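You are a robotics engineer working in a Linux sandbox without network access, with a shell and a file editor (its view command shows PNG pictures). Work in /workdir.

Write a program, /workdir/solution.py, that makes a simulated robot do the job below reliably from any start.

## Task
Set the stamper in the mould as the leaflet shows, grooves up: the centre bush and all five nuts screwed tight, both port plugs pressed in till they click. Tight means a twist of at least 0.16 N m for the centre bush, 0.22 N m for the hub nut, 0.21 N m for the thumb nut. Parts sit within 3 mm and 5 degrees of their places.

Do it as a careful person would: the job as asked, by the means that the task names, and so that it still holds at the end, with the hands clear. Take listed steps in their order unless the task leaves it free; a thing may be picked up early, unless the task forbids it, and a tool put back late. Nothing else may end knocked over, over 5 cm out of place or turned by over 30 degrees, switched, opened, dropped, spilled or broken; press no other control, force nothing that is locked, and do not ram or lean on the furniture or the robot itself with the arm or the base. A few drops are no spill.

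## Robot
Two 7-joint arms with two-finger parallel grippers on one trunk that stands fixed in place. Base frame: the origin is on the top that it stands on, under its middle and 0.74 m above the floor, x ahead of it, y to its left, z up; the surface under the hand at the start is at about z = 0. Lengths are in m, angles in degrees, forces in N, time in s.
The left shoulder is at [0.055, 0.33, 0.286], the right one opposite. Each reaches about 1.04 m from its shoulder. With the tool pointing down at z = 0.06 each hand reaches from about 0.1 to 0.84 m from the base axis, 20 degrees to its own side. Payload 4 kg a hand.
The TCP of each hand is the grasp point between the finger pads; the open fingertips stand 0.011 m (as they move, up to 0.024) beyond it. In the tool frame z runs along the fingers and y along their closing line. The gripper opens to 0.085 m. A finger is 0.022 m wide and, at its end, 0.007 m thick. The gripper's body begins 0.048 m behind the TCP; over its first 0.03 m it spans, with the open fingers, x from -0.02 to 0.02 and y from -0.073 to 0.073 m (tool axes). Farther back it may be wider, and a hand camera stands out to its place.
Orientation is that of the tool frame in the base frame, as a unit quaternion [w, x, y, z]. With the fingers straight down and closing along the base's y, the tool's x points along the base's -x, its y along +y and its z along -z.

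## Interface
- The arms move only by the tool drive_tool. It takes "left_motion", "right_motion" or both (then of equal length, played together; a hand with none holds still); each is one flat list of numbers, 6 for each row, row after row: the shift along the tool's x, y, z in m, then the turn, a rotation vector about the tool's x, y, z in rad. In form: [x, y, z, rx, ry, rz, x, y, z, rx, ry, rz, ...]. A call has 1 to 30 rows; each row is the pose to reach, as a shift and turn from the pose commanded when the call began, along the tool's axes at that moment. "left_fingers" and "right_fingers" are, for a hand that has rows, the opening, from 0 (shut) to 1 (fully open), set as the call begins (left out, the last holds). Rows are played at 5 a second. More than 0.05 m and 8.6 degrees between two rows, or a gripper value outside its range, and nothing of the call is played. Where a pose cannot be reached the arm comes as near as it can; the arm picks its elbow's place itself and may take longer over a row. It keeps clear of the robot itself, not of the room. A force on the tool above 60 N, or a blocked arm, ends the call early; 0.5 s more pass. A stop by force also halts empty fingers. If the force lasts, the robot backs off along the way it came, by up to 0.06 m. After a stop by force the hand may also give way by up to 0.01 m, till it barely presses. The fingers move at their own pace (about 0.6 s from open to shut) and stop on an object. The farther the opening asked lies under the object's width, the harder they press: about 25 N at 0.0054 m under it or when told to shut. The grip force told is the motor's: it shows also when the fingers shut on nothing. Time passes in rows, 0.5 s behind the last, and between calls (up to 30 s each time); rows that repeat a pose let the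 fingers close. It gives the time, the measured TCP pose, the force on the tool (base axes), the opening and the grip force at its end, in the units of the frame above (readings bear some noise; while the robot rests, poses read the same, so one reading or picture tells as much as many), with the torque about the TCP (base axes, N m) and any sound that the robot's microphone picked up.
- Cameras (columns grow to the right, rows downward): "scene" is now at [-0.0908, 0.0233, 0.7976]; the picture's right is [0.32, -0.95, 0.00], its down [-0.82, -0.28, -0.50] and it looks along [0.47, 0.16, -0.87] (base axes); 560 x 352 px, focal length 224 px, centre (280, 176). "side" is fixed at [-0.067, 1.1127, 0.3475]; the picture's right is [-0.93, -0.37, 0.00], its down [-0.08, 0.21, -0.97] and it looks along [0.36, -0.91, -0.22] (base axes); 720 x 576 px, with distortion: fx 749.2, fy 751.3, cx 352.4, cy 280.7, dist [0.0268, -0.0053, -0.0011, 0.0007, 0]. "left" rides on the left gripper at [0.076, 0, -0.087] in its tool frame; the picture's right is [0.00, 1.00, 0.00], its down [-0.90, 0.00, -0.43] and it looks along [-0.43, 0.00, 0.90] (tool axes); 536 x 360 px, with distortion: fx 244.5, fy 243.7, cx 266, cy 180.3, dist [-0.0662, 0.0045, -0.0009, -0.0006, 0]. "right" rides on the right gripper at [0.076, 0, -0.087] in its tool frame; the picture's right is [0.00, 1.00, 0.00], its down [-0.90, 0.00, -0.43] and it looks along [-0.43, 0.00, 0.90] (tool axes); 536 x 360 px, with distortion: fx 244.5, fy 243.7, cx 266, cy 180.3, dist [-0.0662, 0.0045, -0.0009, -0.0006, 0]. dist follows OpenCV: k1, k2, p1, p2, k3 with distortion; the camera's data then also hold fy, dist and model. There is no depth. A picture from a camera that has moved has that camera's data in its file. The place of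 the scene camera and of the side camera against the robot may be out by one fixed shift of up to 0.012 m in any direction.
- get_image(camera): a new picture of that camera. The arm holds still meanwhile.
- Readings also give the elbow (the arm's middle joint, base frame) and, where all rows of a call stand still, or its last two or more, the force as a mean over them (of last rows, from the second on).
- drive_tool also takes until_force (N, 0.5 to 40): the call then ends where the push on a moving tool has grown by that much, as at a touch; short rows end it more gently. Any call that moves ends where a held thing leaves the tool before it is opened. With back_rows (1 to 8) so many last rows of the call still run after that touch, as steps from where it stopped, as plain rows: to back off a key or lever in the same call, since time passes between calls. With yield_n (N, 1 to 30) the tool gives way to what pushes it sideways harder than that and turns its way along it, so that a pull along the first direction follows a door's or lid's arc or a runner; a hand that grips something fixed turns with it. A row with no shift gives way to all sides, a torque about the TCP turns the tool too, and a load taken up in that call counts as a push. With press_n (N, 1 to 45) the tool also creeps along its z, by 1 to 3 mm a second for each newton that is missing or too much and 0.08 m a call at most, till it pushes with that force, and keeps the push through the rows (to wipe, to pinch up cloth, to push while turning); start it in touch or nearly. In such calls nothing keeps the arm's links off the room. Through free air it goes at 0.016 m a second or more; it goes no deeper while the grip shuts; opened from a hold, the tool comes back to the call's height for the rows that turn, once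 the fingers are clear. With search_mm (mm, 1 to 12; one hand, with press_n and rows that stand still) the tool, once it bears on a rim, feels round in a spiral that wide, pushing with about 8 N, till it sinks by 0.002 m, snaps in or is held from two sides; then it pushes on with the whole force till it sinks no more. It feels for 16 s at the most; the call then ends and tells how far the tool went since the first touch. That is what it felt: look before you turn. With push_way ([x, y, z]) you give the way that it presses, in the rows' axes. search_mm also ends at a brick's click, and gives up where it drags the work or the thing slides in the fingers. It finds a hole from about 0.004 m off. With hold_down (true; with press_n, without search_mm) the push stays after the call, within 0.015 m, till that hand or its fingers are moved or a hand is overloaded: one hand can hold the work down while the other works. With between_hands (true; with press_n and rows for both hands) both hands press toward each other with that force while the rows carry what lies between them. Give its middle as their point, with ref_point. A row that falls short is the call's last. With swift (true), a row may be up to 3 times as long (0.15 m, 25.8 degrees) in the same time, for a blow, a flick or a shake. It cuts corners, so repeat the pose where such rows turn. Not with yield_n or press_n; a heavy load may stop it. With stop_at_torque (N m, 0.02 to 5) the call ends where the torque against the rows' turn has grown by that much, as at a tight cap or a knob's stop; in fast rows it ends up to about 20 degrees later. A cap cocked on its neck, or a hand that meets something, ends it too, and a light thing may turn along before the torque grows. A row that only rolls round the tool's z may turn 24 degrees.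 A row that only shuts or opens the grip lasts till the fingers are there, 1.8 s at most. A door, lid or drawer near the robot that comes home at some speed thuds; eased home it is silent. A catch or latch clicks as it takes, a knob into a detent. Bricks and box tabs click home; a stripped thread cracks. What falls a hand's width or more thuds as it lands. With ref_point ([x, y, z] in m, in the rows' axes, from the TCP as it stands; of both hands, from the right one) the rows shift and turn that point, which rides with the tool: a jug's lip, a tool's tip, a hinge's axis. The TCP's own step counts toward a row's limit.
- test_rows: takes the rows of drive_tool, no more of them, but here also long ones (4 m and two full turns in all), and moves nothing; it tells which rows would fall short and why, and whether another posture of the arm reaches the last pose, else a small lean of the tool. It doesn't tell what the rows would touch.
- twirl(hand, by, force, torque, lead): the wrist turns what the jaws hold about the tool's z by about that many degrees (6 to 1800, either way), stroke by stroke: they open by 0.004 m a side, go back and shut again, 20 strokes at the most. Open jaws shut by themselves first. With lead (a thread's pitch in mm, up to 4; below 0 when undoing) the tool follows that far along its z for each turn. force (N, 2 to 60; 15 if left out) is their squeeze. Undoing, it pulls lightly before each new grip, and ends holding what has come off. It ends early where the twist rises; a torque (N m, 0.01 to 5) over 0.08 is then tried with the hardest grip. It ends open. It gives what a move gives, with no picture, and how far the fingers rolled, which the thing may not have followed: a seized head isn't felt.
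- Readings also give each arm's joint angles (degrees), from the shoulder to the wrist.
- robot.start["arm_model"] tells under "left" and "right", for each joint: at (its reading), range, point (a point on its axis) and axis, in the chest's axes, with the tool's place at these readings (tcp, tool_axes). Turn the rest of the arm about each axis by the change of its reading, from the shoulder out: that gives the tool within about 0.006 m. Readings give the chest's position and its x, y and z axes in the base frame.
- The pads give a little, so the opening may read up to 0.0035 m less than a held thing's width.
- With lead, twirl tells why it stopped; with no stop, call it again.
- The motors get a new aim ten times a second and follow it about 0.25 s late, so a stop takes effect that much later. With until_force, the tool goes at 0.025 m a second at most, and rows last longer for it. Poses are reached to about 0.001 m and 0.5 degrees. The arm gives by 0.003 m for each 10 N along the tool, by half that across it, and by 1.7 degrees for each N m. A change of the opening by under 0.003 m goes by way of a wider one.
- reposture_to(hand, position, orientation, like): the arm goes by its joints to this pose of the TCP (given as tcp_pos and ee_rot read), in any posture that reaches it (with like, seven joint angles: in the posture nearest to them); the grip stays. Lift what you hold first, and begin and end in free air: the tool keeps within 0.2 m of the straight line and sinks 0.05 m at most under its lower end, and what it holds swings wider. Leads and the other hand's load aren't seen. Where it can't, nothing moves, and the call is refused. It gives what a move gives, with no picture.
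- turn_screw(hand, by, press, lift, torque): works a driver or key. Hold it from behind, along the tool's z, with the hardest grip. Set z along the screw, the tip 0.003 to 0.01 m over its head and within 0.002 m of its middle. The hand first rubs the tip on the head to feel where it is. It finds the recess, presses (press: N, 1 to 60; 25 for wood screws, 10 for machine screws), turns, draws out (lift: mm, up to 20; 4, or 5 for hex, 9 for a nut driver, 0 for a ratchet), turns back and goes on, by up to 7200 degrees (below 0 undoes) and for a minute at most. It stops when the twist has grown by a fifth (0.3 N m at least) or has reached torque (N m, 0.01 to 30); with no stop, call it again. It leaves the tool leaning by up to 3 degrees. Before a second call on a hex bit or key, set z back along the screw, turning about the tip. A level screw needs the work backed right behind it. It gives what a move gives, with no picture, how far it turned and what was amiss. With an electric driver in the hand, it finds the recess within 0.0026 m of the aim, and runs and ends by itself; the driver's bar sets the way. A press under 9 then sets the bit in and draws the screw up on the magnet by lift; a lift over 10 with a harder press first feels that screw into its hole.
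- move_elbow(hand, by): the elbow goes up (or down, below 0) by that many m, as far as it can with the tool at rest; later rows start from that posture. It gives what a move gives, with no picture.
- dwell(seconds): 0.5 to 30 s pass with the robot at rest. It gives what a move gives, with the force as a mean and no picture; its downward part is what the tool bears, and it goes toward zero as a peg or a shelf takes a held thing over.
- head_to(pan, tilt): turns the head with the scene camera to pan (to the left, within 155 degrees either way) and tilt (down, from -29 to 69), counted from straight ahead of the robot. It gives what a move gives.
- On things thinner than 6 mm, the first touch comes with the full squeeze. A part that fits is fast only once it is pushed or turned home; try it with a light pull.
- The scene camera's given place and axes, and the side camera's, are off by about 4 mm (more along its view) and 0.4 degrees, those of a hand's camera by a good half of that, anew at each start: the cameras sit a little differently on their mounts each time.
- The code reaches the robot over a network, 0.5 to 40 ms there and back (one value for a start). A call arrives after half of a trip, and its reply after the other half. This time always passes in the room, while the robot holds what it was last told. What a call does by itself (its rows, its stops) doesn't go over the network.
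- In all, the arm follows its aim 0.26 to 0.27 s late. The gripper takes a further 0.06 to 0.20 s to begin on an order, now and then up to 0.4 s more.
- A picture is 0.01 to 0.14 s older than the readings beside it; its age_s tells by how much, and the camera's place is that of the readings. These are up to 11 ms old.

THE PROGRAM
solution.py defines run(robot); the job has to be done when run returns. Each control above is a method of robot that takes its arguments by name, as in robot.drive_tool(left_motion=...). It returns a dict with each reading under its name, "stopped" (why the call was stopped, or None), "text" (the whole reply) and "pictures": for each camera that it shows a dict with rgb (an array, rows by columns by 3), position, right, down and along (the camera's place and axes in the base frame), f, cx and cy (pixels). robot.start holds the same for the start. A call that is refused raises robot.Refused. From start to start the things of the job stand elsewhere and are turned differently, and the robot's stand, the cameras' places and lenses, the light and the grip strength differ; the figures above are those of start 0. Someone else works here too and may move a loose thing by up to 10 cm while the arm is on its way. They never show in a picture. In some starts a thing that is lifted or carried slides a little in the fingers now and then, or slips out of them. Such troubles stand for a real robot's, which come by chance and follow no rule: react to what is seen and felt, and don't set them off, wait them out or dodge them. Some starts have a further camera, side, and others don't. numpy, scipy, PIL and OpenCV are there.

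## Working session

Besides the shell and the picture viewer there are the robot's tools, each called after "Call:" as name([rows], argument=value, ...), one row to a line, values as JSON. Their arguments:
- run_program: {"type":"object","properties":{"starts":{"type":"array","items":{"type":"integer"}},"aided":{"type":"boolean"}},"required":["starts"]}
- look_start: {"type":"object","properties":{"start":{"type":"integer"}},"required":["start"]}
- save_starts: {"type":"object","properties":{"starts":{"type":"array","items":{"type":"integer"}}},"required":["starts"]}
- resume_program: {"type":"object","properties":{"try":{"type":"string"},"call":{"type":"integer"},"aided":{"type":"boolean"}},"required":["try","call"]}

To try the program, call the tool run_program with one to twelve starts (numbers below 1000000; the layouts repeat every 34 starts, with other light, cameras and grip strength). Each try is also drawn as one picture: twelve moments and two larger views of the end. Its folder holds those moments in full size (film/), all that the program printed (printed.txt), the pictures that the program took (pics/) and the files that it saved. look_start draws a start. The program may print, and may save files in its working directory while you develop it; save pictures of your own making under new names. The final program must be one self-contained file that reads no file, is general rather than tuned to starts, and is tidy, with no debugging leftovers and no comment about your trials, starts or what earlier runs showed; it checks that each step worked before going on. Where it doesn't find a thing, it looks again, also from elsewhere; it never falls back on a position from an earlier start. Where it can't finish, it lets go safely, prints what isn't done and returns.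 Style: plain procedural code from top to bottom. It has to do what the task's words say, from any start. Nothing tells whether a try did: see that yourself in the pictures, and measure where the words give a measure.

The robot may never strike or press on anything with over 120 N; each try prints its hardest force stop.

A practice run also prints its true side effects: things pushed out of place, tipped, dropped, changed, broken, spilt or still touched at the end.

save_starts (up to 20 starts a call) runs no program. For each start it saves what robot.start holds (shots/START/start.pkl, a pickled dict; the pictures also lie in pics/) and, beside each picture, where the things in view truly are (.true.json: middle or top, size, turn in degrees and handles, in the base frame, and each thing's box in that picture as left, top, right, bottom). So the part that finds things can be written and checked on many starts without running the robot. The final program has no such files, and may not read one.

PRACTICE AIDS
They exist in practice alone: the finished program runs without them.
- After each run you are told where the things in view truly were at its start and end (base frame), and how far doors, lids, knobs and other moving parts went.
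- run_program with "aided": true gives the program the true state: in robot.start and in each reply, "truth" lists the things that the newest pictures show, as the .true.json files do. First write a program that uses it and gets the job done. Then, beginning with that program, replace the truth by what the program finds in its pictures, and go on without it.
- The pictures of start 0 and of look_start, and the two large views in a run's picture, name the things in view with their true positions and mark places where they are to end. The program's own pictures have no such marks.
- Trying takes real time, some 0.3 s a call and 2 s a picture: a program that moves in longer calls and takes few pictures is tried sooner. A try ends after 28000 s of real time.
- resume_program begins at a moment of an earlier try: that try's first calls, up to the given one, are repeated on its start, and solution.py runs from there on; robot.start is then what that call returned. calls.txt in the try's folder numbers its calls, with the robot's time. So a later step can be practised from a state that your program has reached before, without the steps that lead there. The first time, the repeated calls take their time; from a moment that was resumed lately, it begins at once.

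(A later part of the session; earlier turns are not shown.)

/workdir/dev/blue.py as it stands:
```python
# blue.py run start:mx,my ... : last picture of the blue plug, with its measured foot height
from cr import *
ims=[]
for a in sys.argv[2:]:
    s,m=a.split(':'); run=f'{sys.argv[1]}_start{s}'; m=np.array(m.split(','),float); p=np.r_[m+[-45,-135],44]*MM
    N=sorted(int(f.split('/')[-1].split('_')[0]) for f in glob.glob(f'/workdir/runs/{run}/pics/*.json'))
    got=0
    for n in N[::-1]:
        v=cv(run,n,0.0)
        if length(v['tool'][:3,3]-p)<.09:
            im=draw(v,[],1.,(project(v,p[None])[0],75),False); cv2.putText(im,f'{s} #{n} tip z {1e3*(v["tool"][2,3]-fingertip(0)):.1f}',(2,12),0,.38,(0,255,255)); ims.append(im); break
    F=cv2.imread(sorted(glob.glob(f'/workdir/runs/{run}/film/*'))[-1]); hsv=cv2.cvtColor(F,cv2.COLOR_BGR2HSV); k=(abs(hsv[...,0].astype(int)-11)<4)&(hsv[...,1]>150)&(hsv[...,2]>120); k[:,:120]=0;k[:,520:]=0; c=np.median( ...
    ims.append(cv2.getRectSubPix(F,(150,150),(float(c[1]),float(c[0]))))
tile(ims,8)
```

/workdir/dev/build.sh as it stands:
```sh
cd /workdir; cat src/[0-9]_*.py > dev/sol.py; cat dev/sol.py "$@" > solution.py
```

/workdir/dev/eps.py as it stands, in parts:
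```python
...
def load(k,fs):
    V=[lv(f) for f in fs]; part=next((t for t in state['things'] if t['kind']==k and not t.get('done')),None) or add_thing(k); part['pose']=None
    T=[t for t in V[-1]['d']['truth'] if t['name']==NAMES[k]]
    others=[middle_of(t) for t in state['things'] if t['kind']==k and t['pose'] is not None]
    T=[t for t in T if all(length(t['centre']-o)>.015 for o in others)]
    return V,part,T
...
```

```bash
cd /workdir; sed -n 331,540p src/3_vision.py
```

```text
    fit = (abs(offsets - matrix @ step) < 0.7).sum() / (sum(in_view) + 6)
    return pose, 0.3 * fit + likeness(views, model, pose, pose)


def calibrate(views, model, mould):
    """Finds how a hand's camera sits on its mount, and the mould, from views of it from all round."""
    spread = np.array([20, 20, 0, 0, 0, 50, 5, 5, 5, 8, 8, 8]) * MM
    cameras, start, total = [view['pose'] for view in views], mould, np.zeros(12)
    for reach in (10, 8, 6, 4, 3, 2, 1.5, 1.5):
        found = [measure_edges(view, model, mould, reach) for view in views]
        matrix = np.vstack([np.c_[sensitivity(mould, points, moves), -sensitivity(view['pose'], points, moves)]
                            for view, (points, moves, _, _) in zip(views, found)])
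        offsets = np.concatenate([offsets for _, _, offsets, _ in found])
        step = robust_step(matrix, offsets, spread, total, reach / 2)
        total += step
        mould = start @ nudge(total[:6])
        for view, camera in zip(views, cameras):
            view['pose'] = camera @ nudge(total[6:])
    fit = (abs(offsets - matrix @ step) < 0.7).sum() / max(sum(count for *_, count in found), 200)
    return nudge(total[6:]), mould, fit


def showing(views, scene, points):
    """The views that show some of the points: the most of them and from the nearest first."""
    worth = [(shows(view, scene, points) / length(points - view['pose'][:3, 3])).sum() for view in views]
    return [views[i] for i in np.argsort(worth)[::-1] if worth[i] > 0]


def tiles_of(spots, size, sorts=0):
    """The spots' indices in groups of neighbours of one level and one sort."""
    keys = np.c_[spots / [size, size, 0.005], np.broadcast_to(sorts, len(spots))]
    tiles = np.unique(np.round(keys), axis=0, return_inverse=True)[1].ravel()
    return [np.flatnonzero(tiles == tile) for tile in np.unique(tiles)]


def best_first(found):
    return sorted(found, key=lambda entry: -entry[1])


def shows(view, scene, points, margin=0):
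    """Whether each point shows in the view, by so many pixels within its free field."""
    shown = sample(cv2.erode(view['free'], np.ones((2 * margin + 1,) * 2)), project(view, points)) > 0
    shown[shown] = in_sight(view, scene, points[shown])
    return shown


def coloured(views, scene, points, colour):
    """Whether that colour is at or next to each point in a fair share of the views that show it."""
    hue = count = 0
    for view in views:
        shown = shows(view, scene, points)
        hue += shown / 100 * sample(cv2.dilate(view['maps'][colour], np.ones((7, 7))), project(view, points))
        count += shown
    return hue > 0.5 * np.maximum(count, 1.6)


def grain_at(views, scene, points, blur):
    """At each point a complex number: how well the edges round it run one way, at twice that way's yaw."""
    grain = count = 0
    for view in views:
        shown, pixels = shows(view, scene, points), project(view, points)
        real, imaginary = [sample(cv2.GaussianBlur(edges, (0, 0), blur), pixels)
                           for edges in (view['edges'].real, view['edges'].imag)]
        ahead = unit(project(view, points + [MM, 0, 0]) - pixels) @ [1, 1j]
        grain -= shown * (real - 1j * imaginary) * ahead ** 2
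        count += shown
    return grain / np.maximum(count, 1.3)


def sweep_large(views, thing, stations, yaws, spread):
    """The likeliest poses of a large flat thing, turned at one of the stations, each with its match, best first."""
    model, found = model_of(thing), []
    for tile in tiles_of(stations[:, :3, 3] * [1, 1, 0.25], 0.12):
        near = showing(views, model[1], stations[tile, :3, 3].mean(0) + circle(0, 0, 30, 110)[:, :3])
        if near:
            poses = np.concatenate(stations[tile] @ turn('z', yaws)[:, None])
            scores = colour_score(near[:3], model, poses, poses[len(tile) // 2])
            found += [(poses[i], scores[i], near[:5]) for i in np.argsort(-scores)[:2]]
    return best_first(match(near, model, pose, spread) for pose, _, near in best_first(found)[:6])


def sweep_wide(views, part, spots):
    """The likeliest poses of the stamper or the ring: level at any height or, once lost, aslant on the relief."""
    kind, spread = part['kind'], (8, 8, 8, 6, 6, 4)
    yaws = np.arange(0, 90 if kind == 'ring' else 1, 8)
    level = np.concatenate([above(shift(*spots.T), z) for z in np.arange(0.005, 0.09, 0.02)])
    found = sweep_large(views, part, level, yaws, spread)
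    if 'last seen' in part and len(spots):
        heights, = relief([0.006], part, keep_out=False)
        underside = np.vstack([circle(0, 0, 0, r, r // 2)[:, :3] for r in range(94, PARTS[kind]['bore'] + 5, -12)])
        slopes = turn('x', np.arange(-40, 41, 5))[:, None] @ turn('y', np.arange(-40, 41, 5))
        aslant = []
        for poses in shift(*spots.T)[:, None] @ np.concatenate(slopes):
            lifts = -headroom(heights, poses, underside)
            aslant.append(above(poses[lifts.argmin()], lifts.min()))
        found += sweep_large(views, part, np.array(aslant), yaws, spread)
    return best_first(found)


def resting_poses(kind):
    """The ways that a small part can rest with its middle over the origin: upright, upside down, lying."""
    height = height_of(kind)
    lying = shift(z=radius_of(kind)) @ turn('z', np.arange(0, 360, 10 if height > 0.06 else 20)) @ turn('y', 90)
    return np.concatenate([[np.eye(4), end_for_end(kind)], lying @ shift(z=-height / 2)])


def laid_on(heights, kind, spots, yaws):
    """Poses in which a part that points that way, its middle over a spot, bears on the relief with both halves.

    Gives a stack for each slope at which it can.
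    """
    height, (radii, levels) = height_of(kind), np.multiply(PARTS[kind]['profile'], MM).T
    along = np.linspace(0, height, 32)
    keel = np.c_[np.interp(along, levels, radii), 0 * along, along]
    slopes = turn('y', np.arange(30, 151, 10)) @ shift(z=-height / 2)
    poses = shift(*spots.T[:2]) @ turn('z', yaws) @ slopes[:, None]
    lifts = np.array([-headroom(heights, poses, half) for half in np.split(keel, 2)])
    steady = np.ptp(lifts, axis=0) < 0.07 * height
    return [stack[able] for stack, able in zip(above(poses, lifts.max(0)), steady) if able.any()]


def seats_of(kind):
    """Where a part of that kind may stand in a hole or on a peg, in the mould and in the trays."""
    seats = [(state['mould'], *place, PARTS[kind]['levels'][1]) for part, place in STEPS if part == kind]
    seats += [(tray, *slot) for tray in state['things'] for part, *slot in TRAY_SLOTS.get(tray['kind'], [])
              if part == kind and tray['pose'] is not None]
    return [thing['pose'] @ shift(*np.multiply(place, MM)) for thing, *place in seats]


def cocked_in(views, model, seat):
    """The likeliest pose of a part that leans to one side with its foot in the mouth of the seat."""
    lift, yaw, tilt = grid(np.arange(0.006, 0.02, 0.004), range(0, 360, 10), range(8, 33, 4))
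    poses = above(seat, lift) @ turn('z', yaw) @ turn('y', tilt) @ turn('z', -yaw)
    near = showing(views, model[1], placed(seat, innards(model[0])))[:4] or views
    return poses[likeness(near, model, poses, above(seat, 0.012)).argmax()]


def match_resting(views, model, pose):
    """Matches a part that may lie anyhow near the pose, but is not sunk into what bears it, nor is a stud."""
    kind, (_, floor) = model
    level = kind in RODS and abs(tilt_of(pose) - 90) < 3
    pose, score = match(views, model, pose, (3, 3, 0.7, 1, 1, 6) if level else (3, 3, 4, 6, 6, 6))
    if kind in TWO_WAY and tilt_of(pose) > 90:
        pose = pose @ end_for_end(kind)
    studs = placed(state['mould']['pose'], np.pad(STUDS, ((0, 0), (0, 1))) * MM)
    if kind == 'pin' and not is_lying(kind, pose) and length((studs - pose[:3, 3])[:, :2]).min() < 0.006:
        score = 0
    body = placed(pose, np.vstack(pieces(kind)))
    sunk = height_at(floor, body).min() - body[:, 2].min()
    return above(pose, sunk if 0 < sunk < 0.004 else 0), score - ramp(body[:, 2].min(), -0.003, -0.02)


def vacant(part, points):
    """Whether each point is clear of the part's twins, and of the places where it was sought by hand in vain."""
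    taken = [middle_of(other) for other in state['things']
             if other['kind'] == part['kind'] and other is not part and other['pose'] is not None]
    taken = np.reshape(taken + part['not at'], (-1, 3))
    return (length((points[..., None, :] - taken)[..., :2]) > max(0.015, 1.7 * radius_of(part['kind']))).all(-1)


def likely_poses(views, model, heights, spots):
    """Stacks of like poses in which a small part may rest on the relief at the spots, going by colour or grain."""
    kind, scene = model
    spots, ways = np.c_[spots[:, :2], height_at(heights, spots)], (0, 180)[kind in TWO_WAY:]
    levels = min(radius_of(kind), height_of(kind) / 2) + np.arange(0, 0.25 * height_of(kind), 0.007)
    if kind not in RODS:
        spots = spots[np.any([coloured(views, scene, spots + [0, 0, z], PARTS[kind]['colour']) for z in levels], 0)]
        for tile in tiles_of(spots, 0.04):
            lying = [laid_on(heights, kind, spots[tile], yaw + way) for yaw in range(0, 180, 20) for way in ways]
            yield sum(lying, list(shift(*spots[tile].T) @ resting_poses(kind)[:2, None]))
        return
    for tile in tiles_of(spots, 0.06):
        yield [shift(*spots[tile].T)]
    grains = np.array([grain_at(views, scene, spots + [0, 0, z], 1.5 + 300 * radius_of(kind)) for z in levels])
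    grain = np.take_along_axis(grains, abs(grains).argmax(0)[None], 0)[0]
    spots, yaws = spots[abs(grain) > 0.25], np.angle(grain[abs(grain) > 0.25], deg=True) / 2
    for tile in tiles_of(spots, 0.06, yaws / 30):
        yield sum([laid_on(heights, kind, spots[tile], yaws[tile] + way) for way in ways], [])


def sweep_small(views, part, spots):
    """The likeliest poses of a small part on whatever lies at the spots, each with its match, best first."""
    model = kind, (top, floor) = model_of(part)
    spots, found = spots[vacant(part, spots)], []
    overhung = height_at(widened(top - floor, height_of(kind) / 2), spots) > 0
    for heights, area in ((top, spots), (floor, spots[overhung])):
        for stacks in filter(len, likely_poses(views, model, heights, area)):
            near = showing(views, model[1], placed(stacks[0], [0, 0, height_of(kind) / 2])[:, 0])[:4] or views[:1]
            scores = [likeness(near, model, poses, poses[len(poses) // 2]) for poses in stacks]
            found += best_first((poses[score.argmax()], score.max()) for poses, score in zip(stacks, scores))[:3]
    seats = [seat for seat in seats_of(kind) if (length(spots[:, :2] - seat[:2, 3]) < 0.004).any()]
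    seats += [cocked_in(views, model, seat) for seat in seats if kind == 'pillar']
    return best_first(match_resting(showing(views, model[1], placed(pose, innards(kind)))[:4] or views, model, pose)
                      for pose in [pose for pose, _ in best_first(found)[:10]] + seats)


def sweep_tumbled(views, part, point):
    """The likeliest poses of a small part that is propped or wedged anyhow, its middle near the point.

    With such freedom a match comes more easily, so it counts for less; the less, the more it is within other things.
    """
    model = kind, scene = model_of(part)
    middles, found = shift(*(block(*[np.arange(-9, 10, 3)] * 3) + point).T), []
    for tilt in range(15, 91 if kind in TWO_WAY else 180, 15):
        for yaw in np.linspace(0, 360, int(24 * sin(tilt)) + 1, endpoint=False):
            poses = middles @ turn('z', yaw) @ turn('y', tilt) @ shift(z=-height_of(kind) / 2)
            scores = likeness(views, model, poses, poses[len(poses) // 2])
            found.append((poses[scores.argmax()], scores.max()))
    found = [match_resting(views, model, pose) for pose, _ in best_first(found)[:5]]
    return [(pose, score - 0.1 - blocked(scene, placed(pose, innards(kind))).mean()) for pose, score in found]
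```

```bash
cd /workdir; sh dev/build.sh; cp solution.py keep/solution_036.py; cp -r src keep/src_036; grep -c "" solution.py; grep -nE "DEV|truth|open\(|pickle" solution.py; md5sum solution.py
```

```text
1996
1b84bfadcd5807b1e55ff7965c939239  solution.py
```

Call:
run_program(starts=[144,145,146,147,148,149,150,151,152,153])

```text
start 144: the program ran to its end; ended at 1725 s after 566 calls; force stops 0; side effects: none; picture: runs/036_start144/film.png
truly, at the start (base frame, m): guide pillar middle [0.251, 0.406, 0.053], turned 89.0 degrees; guide pillar middle [0.25, 0.346, 0.053], turned 89.0 degrees; nickel stamper middle [0.404, 0.204, 0.051], turned 87.0 degrees; centre pin middle [0.248, 0.286, 0.042], turned 89.0 degrees; clamp ring middle [0.435, -0.418, 0.031], turned -83.0 degrees; spacer sleeve middle [0.2, 0.357, 0.042], turned 89.0 degrees; spacer sleeve middle [0.199, 0.307, 0.042], turned 89.0 degrees; spacer sleeve middle [0.197, 0.257, 0.042], turned 89.0 degrees; spacer sleeve middle [0.196, 0.207, 0.042], turned 89.0 degrees; centre bush middle [0.256, 0.237, 0.053], turned 164.0 degrees; hub nut middle [0.238, -0.358, 0.033], turned 91.0 degrees; thumb nut middle [0.186, -0.308, 0.034], turned 91.0 degrees; thumb nut middle [0.186, -0.358, 0.034], turned 91.0 degrees; thumb nut middle [0.187, -0.408, 0.034], turned 91.0 degrees; thumb nut middle [0.188, -0.458, 0.034], turned 91.0 degrees; red port plug middle [0.235, -0.567, 0.017], turned 172.0 degrees
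truly, at the end (base frame, m): guide pillar middle [0.394, 0.065, 0.055], turned 28.0 degrees; guide pillar middle [0.394, -0.205, 0.055], turned 27.0 degrees; nickel stamper middle [0.309, -0.071, 0.065], turned 46.0 degrees; centre pin middle [0.309, -0.07, 0.066], turned 41.0 degrees; clamp ring middle [0.31, -0.07, 0.065], turned 0.0 degrees; spacer sleeve middle [0.227, 0.012, 0.044], turned 48.0 degrees; spacer sleeve middle [0.391, -0.152, 0.044], turned 38.0 degrees; spacer sleeve middle [0.227, -0.152, 0.044], turned -171.0 degrees; spacer sleeve middle [0.391, 0.012, 0.044], turned 39.0 degrees; centre bush middle [0.309, -0.07, 0.055], turned 142.0 degrees; hub nut middle [0.309, -0.07, 0.078], turned 79.0 degrees; thumb nut middle [0.391, 0.012, 0.079], turned 92.0 degrees; thumb nut middle [0.227, -0.152, 0.079], turned 91.0 degrees; thumb nut middle [0.391, -0.152, 0.079], turned 143.0 degrees; thumb nut middle [0.227, 0.012, 0.079], turned 158.0 degrees; red port plug middle [0.264, 0.065, 0.031], turned -26.0 degrees
The stamper is set.

start 145: the program ran to its end; ended at 1786 s after 572 calls; force stops 0; side effects: none; picture: runs/036_start145/film.png
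truly, at the start (base frame, m): guide pillar middle [0.184, 0.636, 0.053], turned 97.0 degrees; guide pillar middle [0.191, 0.577, 0.053], turned 97.0 degrees; nickel stamper middle [0.375, 0.582, 0.051], turned 98.0 degrees; centre pin middle [0.199, 0.517, 0.042], turned 97.0 degrees; clamp ring middle [0.433, -0.091, 0.031], turned -97.0 degrees; spacer sleeve middle [0.14, 0.58, 0.042], turned 97.0 degrees; spacer sleeve middle [0.146, 0.531, 0.042], turned 97.0 degrees; spacer sleeve middle [0.153, 0.481, 0.042], turned 97.0 degrees; spacer sleeve middle [0.159, 0.431, 0.042], turned 97.0 degrees; centre bush middle [0.209, 0.448, 0.053], turned 97.0 degrees; hub nut middle [0.169, 0.043, 0.033], turned 108.0 degrees; thumb nut middle [0.104, 0.074, 0.034], turned 108.0 degrees; thumb nut middle [0.12, 0.026, 0.034], turned 108.0 degrees; thumb nut middle [0.135, -0.021, 0.034], turned 108.0 degrees; thumb nut middle [0.151, -0.069, 0.034], turned 108.0 degrees; red port plug middle [0.144, -0.18, 0.017], turned -92.0 degrees
truly, at the end (base frame, m): guide pillar middle [0.444, 0.366, 0.055], turned 56.0 degrees; guide pillar middle [0.444, 0.095, 0.055], turned 7.0 degrees; nickel stamper middle [0.359, 0.231, 0.065], turned 37.0 degrees; centre pin middle [0.359, 0.23, 0.066], turned 25.0 degrees; clamp ring middle [0.36, 0.23, 0.065], turned -90.0 degrees; spacer sleeve middle [0.278, 0.312, 0.044], turned 47.0 degrees; spacer sleeve middle [0.442, 0.148, 0.044], turned 8.0 degrees; spacer sleeve middle [0.278, 0.148, 0.044], turned 76.0 degrees; spacer sleeve middle [0.442, 0.312, 0.044], turned 126.0 degrees; centre bush middle [0.359, 0.23, 0.055], turned 37.0 degrees; hub nut middle [0.359, 0.23, 0.078], turned 130.0 degrees; thumb nut middle [0.441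, 0.312, 0.079], turned 176.0 degrees; thumb nut middle [0.277, 0.148, 0.079], turned 103.0 degrees; thumb nut middle [0.441, 0.148, 0.079], turned 130.0 degrees; thumb nut middle [0.277, 0.312, 0.079], turned 146.0 degrees; red port plug middle [0.314, 0.365, 0.031], turned 56.0 degrees
The stamper is set.

start 146: the program ran to its end; ended at 2050 s after 714 calls; force stops 0; side effects: none; picture: runs/036_start146/film.png
truly, at the start (base frame, m): guide pillar middle [0.235, 0.197, 0.053], turned 65.0 degrees; guide pillar middle [0.21, 0.142, 0.053], turned 65.0 degrees; nickel stamper middle [0.484, 0.178, 0.051], turned 94.0 degrees; centre pin middle [0.184, 0.088, 0.042], turned 65.0 degrees; clamp ring middle [0.438, -0.478, 0.031], turned -88.0 degrees; spacer sleeve middle [0.169, 0.173, 0.042], turned 65.0 degrees; spacer sleeve middle [0.148, 0.127, 0.042], turned 65.0 degrees; spacer sleeve middle [0.126, 0.082, 0.042], turned 65.0 degrees; spacer sleeve middle [0.105, 0.037, 0.042], turned 65.0 degrees; centre bush middle [0.157, 0.024, 0.053], turned 65.0 degrees; hub nut middle [0.281, -0.44, 0.033], turned 90.0 degrees; thumb nut middle [0.229, -0.39, 0.034], turned 90.0 degrees; thumb nut middle [0.229, -0.44, 0.034], turned 90.0 degrees; thumb nut middle [0.229, -0.49, 0.034], turned 90.0 degrees; thumb nut middle [0.229, -0.54, 0.034], turned 90.0 degrees; red port plug middle [0.307, -0.643, 0.017], turned 117.0 degrees
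truly, at the end (base frame, m): guide pillar middle [0.444, -0.035, 0.055], turned 29.0 degrees; guide pillar middle [0.445, -0.305, 0.055], turned -37.0 degrees; nickel stamper middle [0.36, -0.17, 0.065], turned 54.0 degrees; centre pin middle [0.359, -0.17, 0.066], turned 68.0 degrees; clamp ring middle [0.36, -0.169, 0.065], turned 0.0 degrees; spacer sleeve middle [0.277, -0.088, 0.044], turned 54.0 degrees; spacer sleeve middle [0.441, -0.252, 0.044], turned -24.0 degrees; spacer sleeve middle [0.278, -0.252, 0.044], turned 55.0 degrees; spacer sleeve middle [0.441, -0.088, 0.044], turned 54.0 degrees; centre bush middle [0.359, -0.17, 0.055], turned 77.0 degrees; hub nut middle [0.359, -0.17, 0.078], turned 65.0 degrees; thumb nut middle [0.441, -0.088, 0.079], turned 94.0 degrees; thumb nut middle [0.277, -0.252, 0.079], turned 72.0 degrees; thumb nut middle [0.441, -0.252, 0.079], turned 112.0 degrees; thumb nut middle [0.277, -0.088, 0.079], turned 139.0 degrees; red port plug middle [0.314, -0.035, 0.031], turned -93.0 degrees
The stamper is set.

start 147: the program ran to its end; ended at 2057 s after 703 calls; force stops 0; side effects: none; picture: runs/036_start147/film.png
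truly, at the start (base frame, m): guide pillar middle [0.24, 0.207, 0.053], turned 65.0 degrees; guide pillar middle [0.214, 0.153, 0.053], turned 65.0 degrees; nickel stamper middle [0.455, 0.136, 0.051], turned 87.0 degrees; centre pin middle [0.188, 0.099, 0.042], turned 65.0 degrees; clamp ring middle [0.449, -0.48, 0.031], turned -90.0 degrees; spacer sleeve middle [0.173, 0.183, 0.042], turned 65.0 degrees; spacer sleeve middle [0.151, 0.138, 0.042], turned 65.0 degrees; spacer sleeve middle [0.13, 0.093, 0.042], turned 65.0 degrees; spacer sleeve middle [0.108, 0.048, 0.042], turned 65.0 degrees; centre bush middle [0.19, 0.235, 0.053], turned -72.0 degrees; hub nut middle [0.292, -0.463, 0.033], turned 93.0 degrees; thumb nut middle [0.237, -0.416, 0.034], turned 93.0 degrees; thumb nut middle [0.24, -0.466, 0.034], turned 93.0 degrees; thumb nut middle [0.242, -0.516, 0.034], turned 93.0 degrees; thumb nut middle [0.245, -0.566, 0.034], turned 93.0 degrees; red port plug middle [0.169, -0.339, 0.017], turned -154.0 degrees
truly, at the end (base frame, m): guide pillar middle [0.444, -0.034, 0.055], turned 42.0 degrees; guide pillar middle [0.444, -0.305, 0.055], turned -150.0 degrees; nickel stamper middle [0.36, -0.17, 0.065], turned 58.0 degrees; centre pin middle [0.359, -0.17, 0.066], turned 19.0 degrees; clamp ring middle [0.36, -0.169, 0.065], turned -90.0 degrees; spacer sleeve middle [0.277, -0.088, 0.044], turned 29.0 degrees; spacer sleeve middle [0.442, -0.252, 0.044], turned -25.0 degrees; spacer sleeve middle [0.277, -0.251, 0.044], turned 8.0 degrees; spacer sleeve middle [0.441, -0.088, 0.044], turned 52.0 degrees; centre bush middle [0.359, -0.17, 0.055], turned -91.0 degrees; hub nut middle [0.359, -0.17, 0.078], turned 123.0 degrees; thumb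 nut middle [0.441, -0.088, 0.079], turned 80.0 degrees; thumb nut middle [0.277, -0.252, 0.079], turned 138.0 degrees; thumb nut middle [0.441, -0.252, 0.079], turned 123.0 degrees; thumb nut middle [0.277, -0.088, 0.079], turned -178.0 degrees; red port plug middle [0.314, -0.035, 0.031], turned -95.0 degrees
The stamper is set.

start 148: the program ran to its end; ended at 1693 s after 559 calls; force stops 0; side effects: none; picture: runs/036_start148/film.png
truly, at the start (base frame, m): guide pillar middle [0.233, 0.511, 0.053], turned 87.0 degrees; guide pillar middle [0.23, 0.451, 0.053], turned 87.0 degrees; nickel stamper middle [0.423, 0.371, 0.051], turned 113.0 degrees; centre pin middle [0.226, 0.391, 0.042], turned 87.0 degrees; clamp ring middle [0.437, -0.275, 0.031], turned -90.0 degrees; spacer sleeve middle [0.18, 0.464, 0.042], turned 87.0 degrees; spacer sleeve middle [0.177, 0.414, 0.042], turned 87.0 degrees; spacer sleeve middle [0.175, 0.364, 0.042], turned 87.0 degrees; spacer sleeve middle [0.172, 0.314, 0.042], turned 87.0 degrees; centre bush middle [0.224, 0.321, 0.053], turned 87.0 degrees; hub nut middle [0.262, -0.178, 0.033], turned 90.0 degrees; thumb nut middle [0.21, -0.128, 0.034], turned 90.0 degrees; thumb nut middle [0.21, -0.178, 0.034], turned 90.0 degrees; thumb nut middle [0.21, -0.228, 0.034], turned 90.0 degrees; thumb nut middle [0.209, -0.278, 0.034], turned 90.0 degrees; red port plug middle [0.199, 0.013, 0.017], turned -162.0 degrees
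truly, at the end (base frame, m): guide pillar middle [0.444, 0.215, 0.055], turned 8.0 degrees; guide pillar middle [0.444, -0.055, 0.055], turned 7.0 degrees; nickel stamper middle [0.359, 0.08, 0.065], turned 64.0 degrees; centre pin middle [0.359, 0.08, 0.066], turned 56.0 degrees; clamp ring middle [0.36, 0.08, 0.065], turned -90.0 degrees; spacer sleeve middle [0.276, 0.162, 0.044], turned -63.0 degrees; spacer sleeve middle [0.441, -0.003, 0.044], turned -33.0 degrees; spacer sleeve middle [0.277, -0.002, 0.044], turned 97.0 degrees; spacer sleeve middle [0.441, 0.162, 0.044], turned 116.0 degrees; centre bush middle [0.359, 0.08, 0.055], turned 69.0 degrees; hub nut middle [0.359, 0.08, 0.078], turned 64.0 degrees; thumb nut middle [0.441, 0.162, 0.079], turned 100.0 degrees; thumb nut middle [0.277, -0.002, 0.079], turned 61.0 degrees; thumb nut middle [0.441, -0.002, 0.079], turned 93.0 degrees; thumb nut middle [0.277, 0.162, 0.079], turned 98.0 degrees; red port plug middle [0.314, 0.215, 0.031], turned -91.0 degrees
The stamper is set.

start 149: the program ran to its end; ended at 1898 s after 649 calls; force stops 0; side effects: none; picture: runs/036_start149/film.png
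truly, at the start (base frame, m): guide pillar middle [0.241, 0.266, 0.053], turned 80.0 degrees; guide pillar middle [0.231, 0.207, 0.053], turned 80.0 degrees; nickel stamper middle [0.481, 0.181, 0.051], turned 95.0 degrees; centre pin middle [0.221, 0.148, 0.042], turned 80.0 degrees; clamp ring middle [0.452, -0.474, 0.031], turned -91.0 degrees; spacer sleeve middle [0.184, 0.226, 0.042], turned 80.0 degrees; spacer sleeve middle [0.175, 0.176, 0.042], turned 80.0 degrees; spacer sleeve middle [0.166, 0.127, 0.042], turned 80.0 degrees; spacer sleeve middle [0.158, 0.078, 0.042], turned 80.0 degrees; centre bush middle [0.2, 0.278, 0.053], turned -12.0 degrees; hub nut middle [0.3, -0.496, 0.033], turned 90.0 degrees; thumb nut middle [0.248, -0.446, 0.034], turned 90.0 degrees; thumb nut middle [0.248, -0.496, 0.034], turned 90.0 degrees; thumb nut middle [0.248, -0.546, 0.034], turned 90.0 degrees; thumb nut middle [0.248, -0.596, 0.034], turned 90.0 degrees; red port plug middle [0.162, -0.584, 0.017], turned 129.0 degrees
truly, at the end (base frame, m): guide pillar middle [0.444, -0.035, 0.055], turned 79.0 degrees; guide pillar middle [0.444, -0.304, 0.055], turned 10.0 degrees; nickel stamper middle [0.359, -0.17, 0.065], turned 75.0 degrees; centre pin middle [0.359, -0.17, 0.066], turned 34.0 degrees; clamp ring middle [0.359, -0.171, 0.065], turned -90.0 degrees; spacer sleeve middle [0.276, -0.088, 0.044], turned 75.0 degrees; spacer sleeve middle [0.441, -0.252, 0.044], turned -30.0 degrees; spacer sleeve middle [0.277, -0.252, 0.044], turned 40.0 degrees; spacer sleeve middle [0.441, -0.087, 0.044], turned 42.0 degrees; centre bush middle [0.359, -0.17, 0.055], turned -51.0 degrees; hub nut middle [0.359, -0.17, 0.078], turned 115.0 degrees; thumb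 nut middle [0.441, -0.088, 0.079], turned 124.0 degrees; thumb nut middle [0.277, -0.252, 0.079], turned 121.0 degrees; thumb nut middle [0.441, -0.252, 0.079], turned 124.0 degrees; thumb nut middle [0.277, -0.088, 0.079], turned 166.0 degrees; red port plug middle [0.314, -0.035, 0.031], turned -111.0 degrees
The stamper is set.

start 150: the program ran to its end; ended at 1714 s after 557 calls; force stops 0; side effects: none; picture: runs/036_start150/film.png
truly, at the start (base frame, m): guide pillar middle [0.166, 0.217, 0.053], turned 95.0 degrees; guide pillar middle [0.171, 0.157, 0.053], turned 95.0 degrees; nickel stamper middle [0.404, 0.212, 0.051], turned 115.0 degrees; centre pin middle [0.176, 0.097, 0.042], turned 95.0 degrees; clamp ring middle [0.439, -0.449, 0.031], turned -86.0 degrees; spacer sleeve middle [0.12, 0.163, 0.042], turned 95.0 degrees; spacer sleeve middle [0.124, 0.113, 0.042], turned 95.0 degrees; spacer sleeve middle [0.129, 0.063, 0.042], turned 95.0 degrees; spacer sleeve middle [0.133, 0.013, 0.042], turned 95.0 degrees; centre bush middle [0.184, 0.055, 0.053], turned -62.0 degrees; hub nut middle [0.274, -0.399, 0.033], turned 90.0 degrees; thumb nut middle [0.222, -0.349, 0.034], turned 90.0 degrees; thumb nut middle [0.222, -0.399, 0.034], turned 90.0 degrees; thumb nut middle [0.222, -0.449, 0.034], turned 90.0 degrees; thumb nut middle [0.222, -0.499, 0.034], turned 90.0 degrees; red port plug middle [0.393, -0.294, 0.017], turned -16.0 degrees
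truly, at the end (base frame, m): guide pillar middle [0.444, 0.016, 0.055], turned 55.0 degrees; guide pillar middle [0.444, -0.254, 0.055], turned 66.0 degrees; nickel stamper middle [0.36, -0.12, 0.065], turned 95.0 degrees; centre pin middle [0.359, -0.12, 0.066], turned 56.0 degrees; clamp ring middle [0.359, -0.12, 0.065], turned 0.0 degrees; spacer sleeve middle [0.277, -0.037, 0.044], turned 27.0 degrees; spacer sleeve middle [0.441, -0.202, 0.044], turned -9.0 degrees; spacer sleeve middle [0.277, -0.202, 0.044], turned 85.0 degrees; spacer sleeve middle [0.441, -0.037, 0.044], turned 114.0 degrees; centre bush middle [0.359, -0.12, 0.055], turned -101.0 degrees; hub nut middle [0.359, -0.12, 0.078], turned 111.0 degrees; thumb nut middle [0.441, -0.038, 0.079], turned 98.0 degrees; thumb nut middle [0.277, -0.202, 0.079], turned 131.0 degrees; thumb nut middle [0.441, -0.202, 0.079], turned 94.0 degrees; thumb nut middle [0.277, -0.038, 0.079], turned 178.0 degrees; red port plug middle [0.314, 0.015, 0.031], turned 144.0 degrees
The stamper is set.

start 151: the program ran to its end; ended at 1718 s after 573 calls; force stops 0; side effects: none; picture: runs/036_start151/film.png
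truly, at the start (base frame, m): guide pillar middle [0.289, 0.224, 0.053], turned 63.0 degrees; guide pillar middle [0.263, 0.171, 0.053], turned 63.0 degrees; nickel stamper middle [0.482, 0.173, 0.051], turned 86.0 degrees; centre pin middle [0.236, 0.117, 0.042], turned 63.0 degrees; clamp ring middle [0.49, -0.51, 0.031], turned -87.0 degrees; spacer sleeve middle [0.222, 0.202, 0.042], turned 63.0 degrees; spacer sleeve middle [0.2, 0.158, 0.042], turned 63.0 degrees; spacer sleeve middle [0.177, 0.113, 0.042], turned 63.0 degrees; spacer sleeve middle [0.155, 0.068, 0.042], turned 63.0 degrees; centre bush middle [0.25, 0.251, 0.053], turned 128.0 degrees; hub nut middle [0.288, -0.476, 0.033], turned -92.0 degrees; thumb nut middle [0.238, -0.402, 0.034], turned 85.0 degrees; thumb nut middle [0.233, -0.452, 0.034], turned 85.0 degrees; thumb nut middle [0.229, -0.502, 0.034], turned 85.0 degrees; thumb nut middle [0.224, -0.552, 0.034], turned 85.0 degrees; red port plug middle [0.355, -0.369, 0.011], turned -176.0 degrees
truly, at the end (base frame, m): guide pillar middle [0.443, -0.035, 0.055], turned 37.0 degrees; guide pillar middle [0.444, -0.304, 0.055], turned 33.0 degrees; nickel stamper middle [0.359, -0.17, 0.065], turned 45.0 degrees; centre pin middle [0.359, -0.17, 0.066], turned 24.0 degrees; clamp ring middle [0.359, -0.17, 0.065], turned 0.0 degrees; spacer sleeve middle [0.277, -0.088, 0.044], turned 26.0 degrees; spacer sleeve middle [0.442, -0.252, 0.044], turned -37.0 degrees; spacer sleeve middle [0.278, -0.252, 0.044], turned 10.0 degrees; spacer sleeve middle [0.441, -0.088, 0.044], turned 51.0 degrees; centre bush middle [0.359, -0.17, 0.055], turned 89.0 degrees; hub nut middle [0.359, -0.17, 0.078], turned -73.0 degrees; thumb nut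 middle [0.441, -0.088, 0.079], turned 87.0 degrees; thumb nut middle [0.277, -0.252, 0.079], turned 81.0 degrees; thumb nut middle [0.441, -0.252, 0.079], turned 96.0 degrees; thumb nut middle [0.277, -0.088, 0.079], turned 163.0 degrees; red port plug middle [0.314, -0.035, 0.031], turned -129.0 degrees
The stamper is set.

start 152: the program ran to its end; ended at 1700 s after 553 calls; force stops 0; side effects: none; picture: runs/036_start152/film.png
truly, at the start (base frame, m): guide pillar middle [0.253, 0.223, 0.053], turned 71.0 degrees; guide pillar middle [0.233, 0.167, 0.053], turned 71.0 degrees; nickel stamper middle [0.451, 0.074, 0.051], turned 86.0 degrees; centre pin middle [0.214, 0.11, 0.042], turned 71.0 degrees; clamp ring middle [0.472, -0.515, 0.031], turned -82.0 degrees; spacer sleeve middle [0.189, 0.192, 0.042], turned 71.0 degrees; spacer sleeve middle [0.173, 0.145, 0.042], turned 71.0 degrees; spacer sleeve middle [0.157, 0.097, 0.042], turned 71.0 degrees; spacer sleeve middle [0.141, 0.05, 0.042], turned 71.0 degrees; centre bush middle [0.177, 0.028, 0.053], turned -23.0 degrees; hub nut middle [0.234, -0.643, 0.033], turned -85.0 degrees; thumb nut middle [0.235, -0.438, 0.034], turned 88.0 degrees; thumb nut middle [0.234, -0.488, 0.034], turned 88.0 degrees; thumb nut middle [0.232, -0.538, 0.034], turned 88.0 degrees; thumb nut middle [0.231, -0.587, 0.034], turned 88.0 degrees; red port plug middle [0.352, -0.636, 0.011], turned -88.0 degrees
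truly, at the end (base frame, m): guide pillar middle [0.444, -0.035, 0.055], turned 41.0 degrees; guide pillar middle [0.444, -0.304, 0.055], turned -28.0 degrees; nickel stamper middle [0.359, -0.17, 0.065], turned 56.0 degrees; centre pin middle [0.359, -0.17, 0.066], turned 31.0 degrees; clamp ring middle [0.359, -0.17, 0.065], turned 0.0 degrees; spacer sleeve middle [0.277, -0.087, 0.044], turned 30.0 degrees; spacer sleeve middle [0.442, -0.252, 0.044], turned -29.0 degrees; spacer sleeve middle [0.278, -0.252, 0.044], turned 30.0 degrees; spacer sleeve middle [0.441, -0.088, 0.044], turned 52.0 degrees; centre bush middle [0.359, -0.17, 0.055], turned -14.0 degrees; hub nut middle [0.359, -0.17, 0.078], turned -22.0 degrees; thumb nut middle [0.441, -0.088, 0.079], turned 99.0 degrees; thumb nut middle [0.277, -0.252, 0.079], turned 145.0 degrees; thumb nut middle [0.441, -0.252, 0.079], turned 137.0 degrees; thumb nut middle [0.277, -0.088, 0.079], turned 146.0 degrees; red port plug middle [0.314, -0.035, 0.031], turned 151.0 degrees
The stamper is set.

start 153: the program ran to its end; ended at 1804 s after 608 calls; force stops 0; side effects: none; picture: runs/036_start153/film.png
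truly, at the start (base frame, m): guide pillar middle [0.253, 0.341, 0.053], turned 76.0 degrees; guide pillar middle [0.238, 0.283, 0.053], turned 76.0 degrees; nickel stamper middle [0.42, 0.231, 0.051], turned 83.0 degrees; centre pin middle [0.223, 0.224, 0.042], turned 76.0 degrees; clamp ring middle [0.412, -0.437, 0.031], turned -104.0 degrees; spacer sleeve middle [0.192, 0.305, 0.042], turned 76.0 degrees; spacer sleeve middle [0.18, 0.256, 0.042], turned 76.0 degrees; spacer sleeve middle [0.168, 0.208, 0.042], turned 76.0 degrees; spacer sleeve middle [0.155, 0.159, 0.042], turned 76.0 degrees; centre bush middle [0.208, 0.156, 0.053], turned 76.0 degrees; hub nut middle [0.233, -0.374, 0.033], turned 82.0 degrees; thumb nut middle [0.189, -0.318, 0.034], turned 82.0 degrees; thumb nut middle [0.182, -0.367, 0.034], turned 82.0 degrees; thumb nut middle [0.175, -0.417, 0.034], turned 82.0 degrees; thumb nut middle [0.168, -0.466, 0.034], turned 82.0 degrees; red port plug middle [0.196, -0.16, 0.017], turned 7.0 degrees
truly, at the end (base frame, m): guide pillar middle [0.444, 0.065, 0.055], turned 26.0 degrees; guide pillar middle [0.445, -0.205, 0.055], turned -5.0 degrees; nickel stamper middle [0.359, -0.07, 0.065], turned 44.0 degrees; centre pin middle [0.359, -0.07, 0.066], turned 57.0 degrees; clamp ring middle [0.36, -0.07, 0.065], turned -90.0 degrees; spacer sleeve middle [0.277, 0.012, 0.044], turned 56.0 degrees; spacer sleeve middle [0.441, -0.152, 0.044], turned 46.0 degrees; spacer sleeve middle [0.277, -0.152, 0.044], turned -6.0 degrees; spacer sleeve middle [0.441, 0.012, 0.044], turned 6.0 degrees; centre bush middle [0.359, -0.07, 0.055], turned 79.0 degrees; hub nut middle [0.359, -0.07, 0.078], turned 73.0 degrees; thumb nut middle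 [0.441, 0.012, 0.079], turned 80.0 degrees; thumb nut middle [0.277, -0.152, 0.079], turned 83.0 degrees; thumb nut middle [0.441, -0.152, 0.079], turned 83.0 degrees; thumb nut middle [0.277, 0.012, 0.079], turned 60.0 degrees; red port plug middle [0.314, 0.065, 0.031], turned 38.0 degrees
The stamper is set.
```

```bash
cd /workdir/dev; python3 blue.py 036 144:309,-70 145:359,230 146:359,-170 147:359,-170 148:359,80 149:359,-170 150:359,-120 151:359,-170 152:359,-170 153:359,-70; cat P; cat cr.py; ls ../runs/036_start146 ../runs/036_start146/pics | head -20; sed -n 100,104p ../runs/036_start146/calls.txt
```

```text
#!/usr/bin/env python3
# dev/P run n0 n1: TCP places of a clean run's pictures
import json,glob,sys,os,numpy as np
os.chdir('/workdir/runs/'+sys.argv[1].replace(':','_start'))
F=sorted(glob.glob('pics/*.json'),key=lambda f:int(f[5:].split('_')[0])); o=[]
for f in F:
    n=int(f[5:].split('_')[0]); d=json.load(open(f))
    if int(sys.argv[2])<=n<=int(sys.argv[3]) and ('left' in f or 'right' in f):
        R=np.c_[d['right'],d['down'],d['along']]; M=np.array([[0,-0.90266,-0.43035],[1,0,0],[0,-0.43035,0.90266]]); T=R@M.T; p=np.array(d['position'])-T@[.0756,0,-.0869]
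        o.append(f"{n}{f.split('_')[1][0]}({p[0]*1e3:.0f},{p[1]*1e3:.0f},{p[2]*1e3:.0f})")
print(' '.join(o))
# cr.py run:start n n n ... [p=x,y,z] : pictures of a clean run
from off import *
def pic(run,n):
    f=glob.glob(f'/workdir/runs/{run}/pics/{n:03d}_*.json')[0]; d=json.load(open(f)); d['rgb']=cv2.imread(f[:-4]+'png')[...,::-1].copy(); return f.split('_')[-1][:-5],d
def cv(run,n,gap=FULL_GAP):
    h,d=pic(run,n); return hand_view(h,d,gap)
if __name__=='__main__':
    o=dict(a.split('=') for a in sys.argv if '=' in a); run=sys.argv[1].replace(':','_start'); ims=[]
    for n in [int(a) for a in sys.argv[2:] if '=' not in a]:
        v=cv(run,n); c=(project(v,np.array([o['p'].split(',')],float)*MM)[0],int(o.get('r',75))) if 'p' in o else None
        im=draw(v,[],float(o.get('s',1.4 if c else .6)),c,False); cv2.putText(im,str(n),(2,12),0,.45,(0,255,255)); ims.append(im)
    tile(ims,int(o.get('n',6 if 'p' in o else 4)))
../runs/036_start146:
calls.txt
film
film.png
pics
printed.txt
solution.py

../runs/036_start146/pics:
000_left.json
000_left.png
000_right.json
000_right.png
000_scene.json
000_scene.png
000_side.json
000_side.png
001_left.json
001_left.png
002_right.json
100 173.0 s get_image
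101 173.1 s test_rows
102 178.1 s drive_tool
103 178.1 s get_image
104 179.8 s drive_tool
```

View /tmp/m.png

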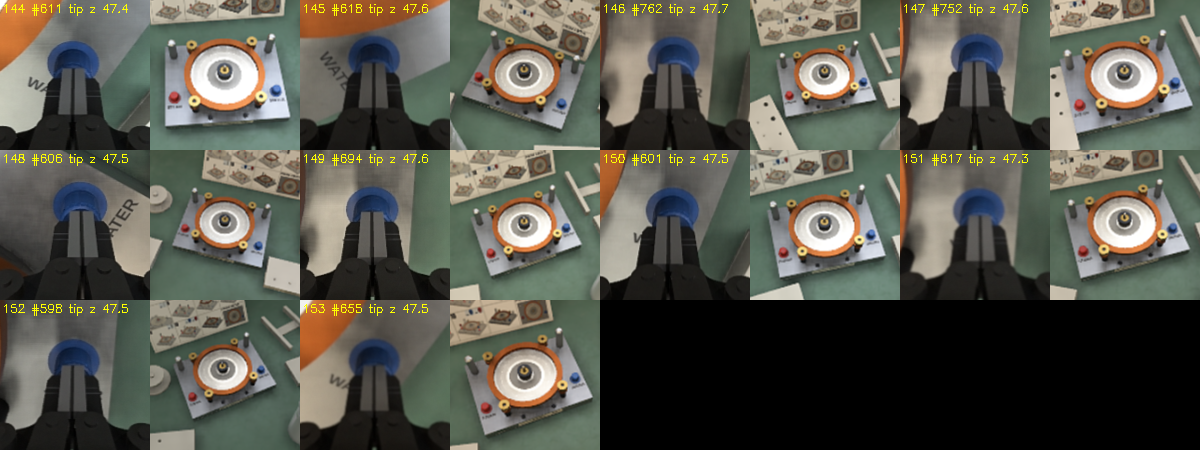

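```bash
cd /workdir; cat > dev/Q <<'E'
#!/usr/bin/env python3
# dev/Q run:start mx my : a clean run as visits (off the mould: place, pictures; over it: M + place), t = twirl
import json,glob,sys,os,numpy as np
os.chdir('/workdir/runs/'+sys.argv[1].replace(':','_start')); m=np.array(sys.argv[2:4],float)
F=sorted(glob.glob('pics/*.json'),key=lambda f:int(f[5:].split('_')[0])); V=[]
for f in F:
    n=int(f[5:].split('_')[0]); d=json.load(open(f))
    if 'left' in f or 'right' in f:
        R=np.c_[d['right'],d['down'],d['along']]; M=np.array([[0,-0.90266,-0.43035],[1,0,0],[0,-0.43035,0.90266]]); T=R@M.T; p=(np.array(d['position'])-T@[.0756,0,-.0869])*1e3
        if not V and (p[2]>135 or n<30): continue
        if V and np.hypot(*(V[-1][1]-p)[:2])<45: V[-1][2]+=1
        else: V.append([n,p,1])
print(sys.argv[1],' '.join(f"{n}{'M' if abs(p[0]-m[0])<135 and abs(p[1]-m[1])<175 else ''}({p[0]:.0f},{p[1]:.0f})x{c}" for n,p,c in V))
E
chmod +x dev/Q; dev/Q 036:152 359 -170; dev/Q 036:146 359 -170;  dev/Q 036:147 359 -170; dev/Q 036:149 359 -170; dev/Q 036:153 359 -70
```

```text
036:152 96(175,27)x3 108M(361,-169)x5 141(450,75)x2 149M(360,-171)x2 156(-13,-743)x1 162(235,-645)x2 171M(360,-170)x5 202(215,109)x1 220M(360,-170)x1 224(140,50)x2 231M(441,-88)x2 240(157,100)x2 247M(279,-251)x2 255(174,145)x2 264M(441,-253)x2 272(190,191)x2 280M(278,-89)x2 288(559,-582)x2 297M(437,-93)x2 305(236,-440)x2 312M(444,-89)x8 354(235,-489)x2 361M(279,-252)x8 404(231,-538)x2 411M(442,-252)x6 447(230,-588)x2 455M(279,-88)x6 490(252,224)x2 497M(444,-36)x2 507(230,169)x2 515M(447,-305)x2 525(351,-630)x6 549M(315,-17)x4 567(150,-520)x5 584M(315,-309)x4
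036:146 116(156,25)x2 124M(359,-171)x5 156(484,178)x2 163M(359,-170)x2 172(281,-437)x2 179M(356,-168)x5 210(181,86)x1 227M(358,-171)x1 231(105,37)x2 239M(440,-89)x2 247(125,84)x2 255M(276,-252)x2 263(147,125)x2 272M(439,-251)x3 282(171,171)x2 290M(278,-92)x2 297(-14,-742)x1 302(362,-555)x2 311M(435,-248)x2 319(-13,743)x1 322M(436,-247)x1 328(228,-388)x3 339M(440,-87)x6 375(229,-435)x2 382M(276,-249)x6 420(231,-490)x2 427M(441,-252)x6 462(230,-540)x2 470M(276,-88)x7 506(233,197)x2 513M(445,-31)x2 521M(425,-101)x1 524M(356,-160)x1 527M(451,-16)x8 556(326,269)x1 562M(435,-20)x3 574(627,212)x1 581M(437,-18)x3 593(379,83)x8 622M(434,-23)x3 635(205,139)x7 655(200,214)x2 660(286,158)x1 663(239,31)x6 684M(444,-305)x2 695(312,-639)x5 712M(313,-35)x4 730(191,-397)x2 736(209,-354)x1 739(176,-393)x2 746M(317,-310)x4
036:147 104(192,235)x3 116M(361,-174)x5 149(455,134)x2 156M(359,-170)x2 164(-15,-744)x1 170(290,-464)x2 177M(361,-170)x6 212(188,97)x1 229M(361,-170)x1 234(108,46)x2 241M(442,-87)x2 250(131,92)x2 257M(278,-252)x3 268(151,137)x2 276M(441,-252)x2 285(174,182)x2 292M(279,-89)x2 300(524,-403)x2 308M(438,-93)x2 316(-12,744)x1 322(236,-415)x3 333M(439,-87)x7 369(-14,-743)x1 374(239,-469)x2 381M(280,-251)x9 427(242,-517)x2 434M(442,-253)x7 470(245,-567)x2 478M(277,-87)x6 513(239,205)x2 520M(446,-36)x3 532(216,158)x2 540M(440,-306)x1 550(365,252)x2 557M(459,-270)x2 565M(488,-227)x1 568M(400,-269)x1 571(548,-209)x1 574(538,-270)x6 597(603,211)x7 625M(456,-319)x2 635(364,236)x1 642M(458,-320)x3 655(374,240)x1 663M(457,-317)x2 671(191,-343)x1 674(200,-292)x1 677(184,-390)x1 680(-15,742)x1 686(174,-340)x2 693M(316,-30)x6 718(195,-423)x1 720(-13,-744)x1 726(201,-457)x4 740M(318,-311)x3
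036:149 97(200,276)x2 107M(360,-170)x6 143(481,181)x2 151M(360,-170)x2 159(301,-495)x2 167M(358,-168)x5 198(220,148)x1 216M(360,-170)x1 220(158,77)x2 227M(441,-88)x2 236(167,129)x2 243M(279,-249)x2 252(177,178)x2 260M(440,-251)x2 269(184,225)x2 276M(277,-88)x2 284(526,-401)x2 292M(438,-91)x3 302(249,-447)x2 310M(442,-87)x6 346(249,-497)x2 353M(279,-252)x9 398(248,-543)x2 405M(440,-251)x6 440(245,-595)x2 448M(279,-90)x6 483(238,267)x2 490M(444,-33)x3 501(361,94)x2 510M(442,-35)x3 522(229,209)x2 530M(445,-305)x2 540(155,-580)x7 564M(315,-34)x4 583(205,-394)x2 589(-12,743)x1 595(193,-380)x8 626M(292,-344)x1 629(247,-485)x1 632(142,-469)x2 639(179,-438)x1 642(111,-469)x2 650(359,154)x7 678M(324,-316)x4
036:153 108(210,156)x3 119M(360,-71)x5 153(419,232)x2 160M(360,-70)x2 169(235,-373)x2 177M(359,-69)x5 208(226,223)x1 226M(360,-70)x1 230(158,158)x2 237M(439,9)x2 246(170,207)x2 253M(274,-154)x2 262(-12,-743)x1 269(178,257)x2 278M(441,-150)x2 286(192,305)x2 293M(277,14)x2 302(507,-380)x2 309M(436,9)x2 318(-13,745)x1 324(189,-315)x2 331M(442,12)x7 370(185,-366)x2 377M(278,-151)x6 413(174,-414)x2 420M(441,-151)x6 455(170,-462)x2 463M(278,18)x6 498(257,342)x2 505M(447,62)x2 515(244,285)x2 523M(442,-208)x2 533(201,-159)x5 550M(316,66)x3 568(178,-592)x5 584(244,-652)x1 587(287,-528)x1 590(128,-619)x6 611(483,-286)x7 638M(323,-221)x5
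```

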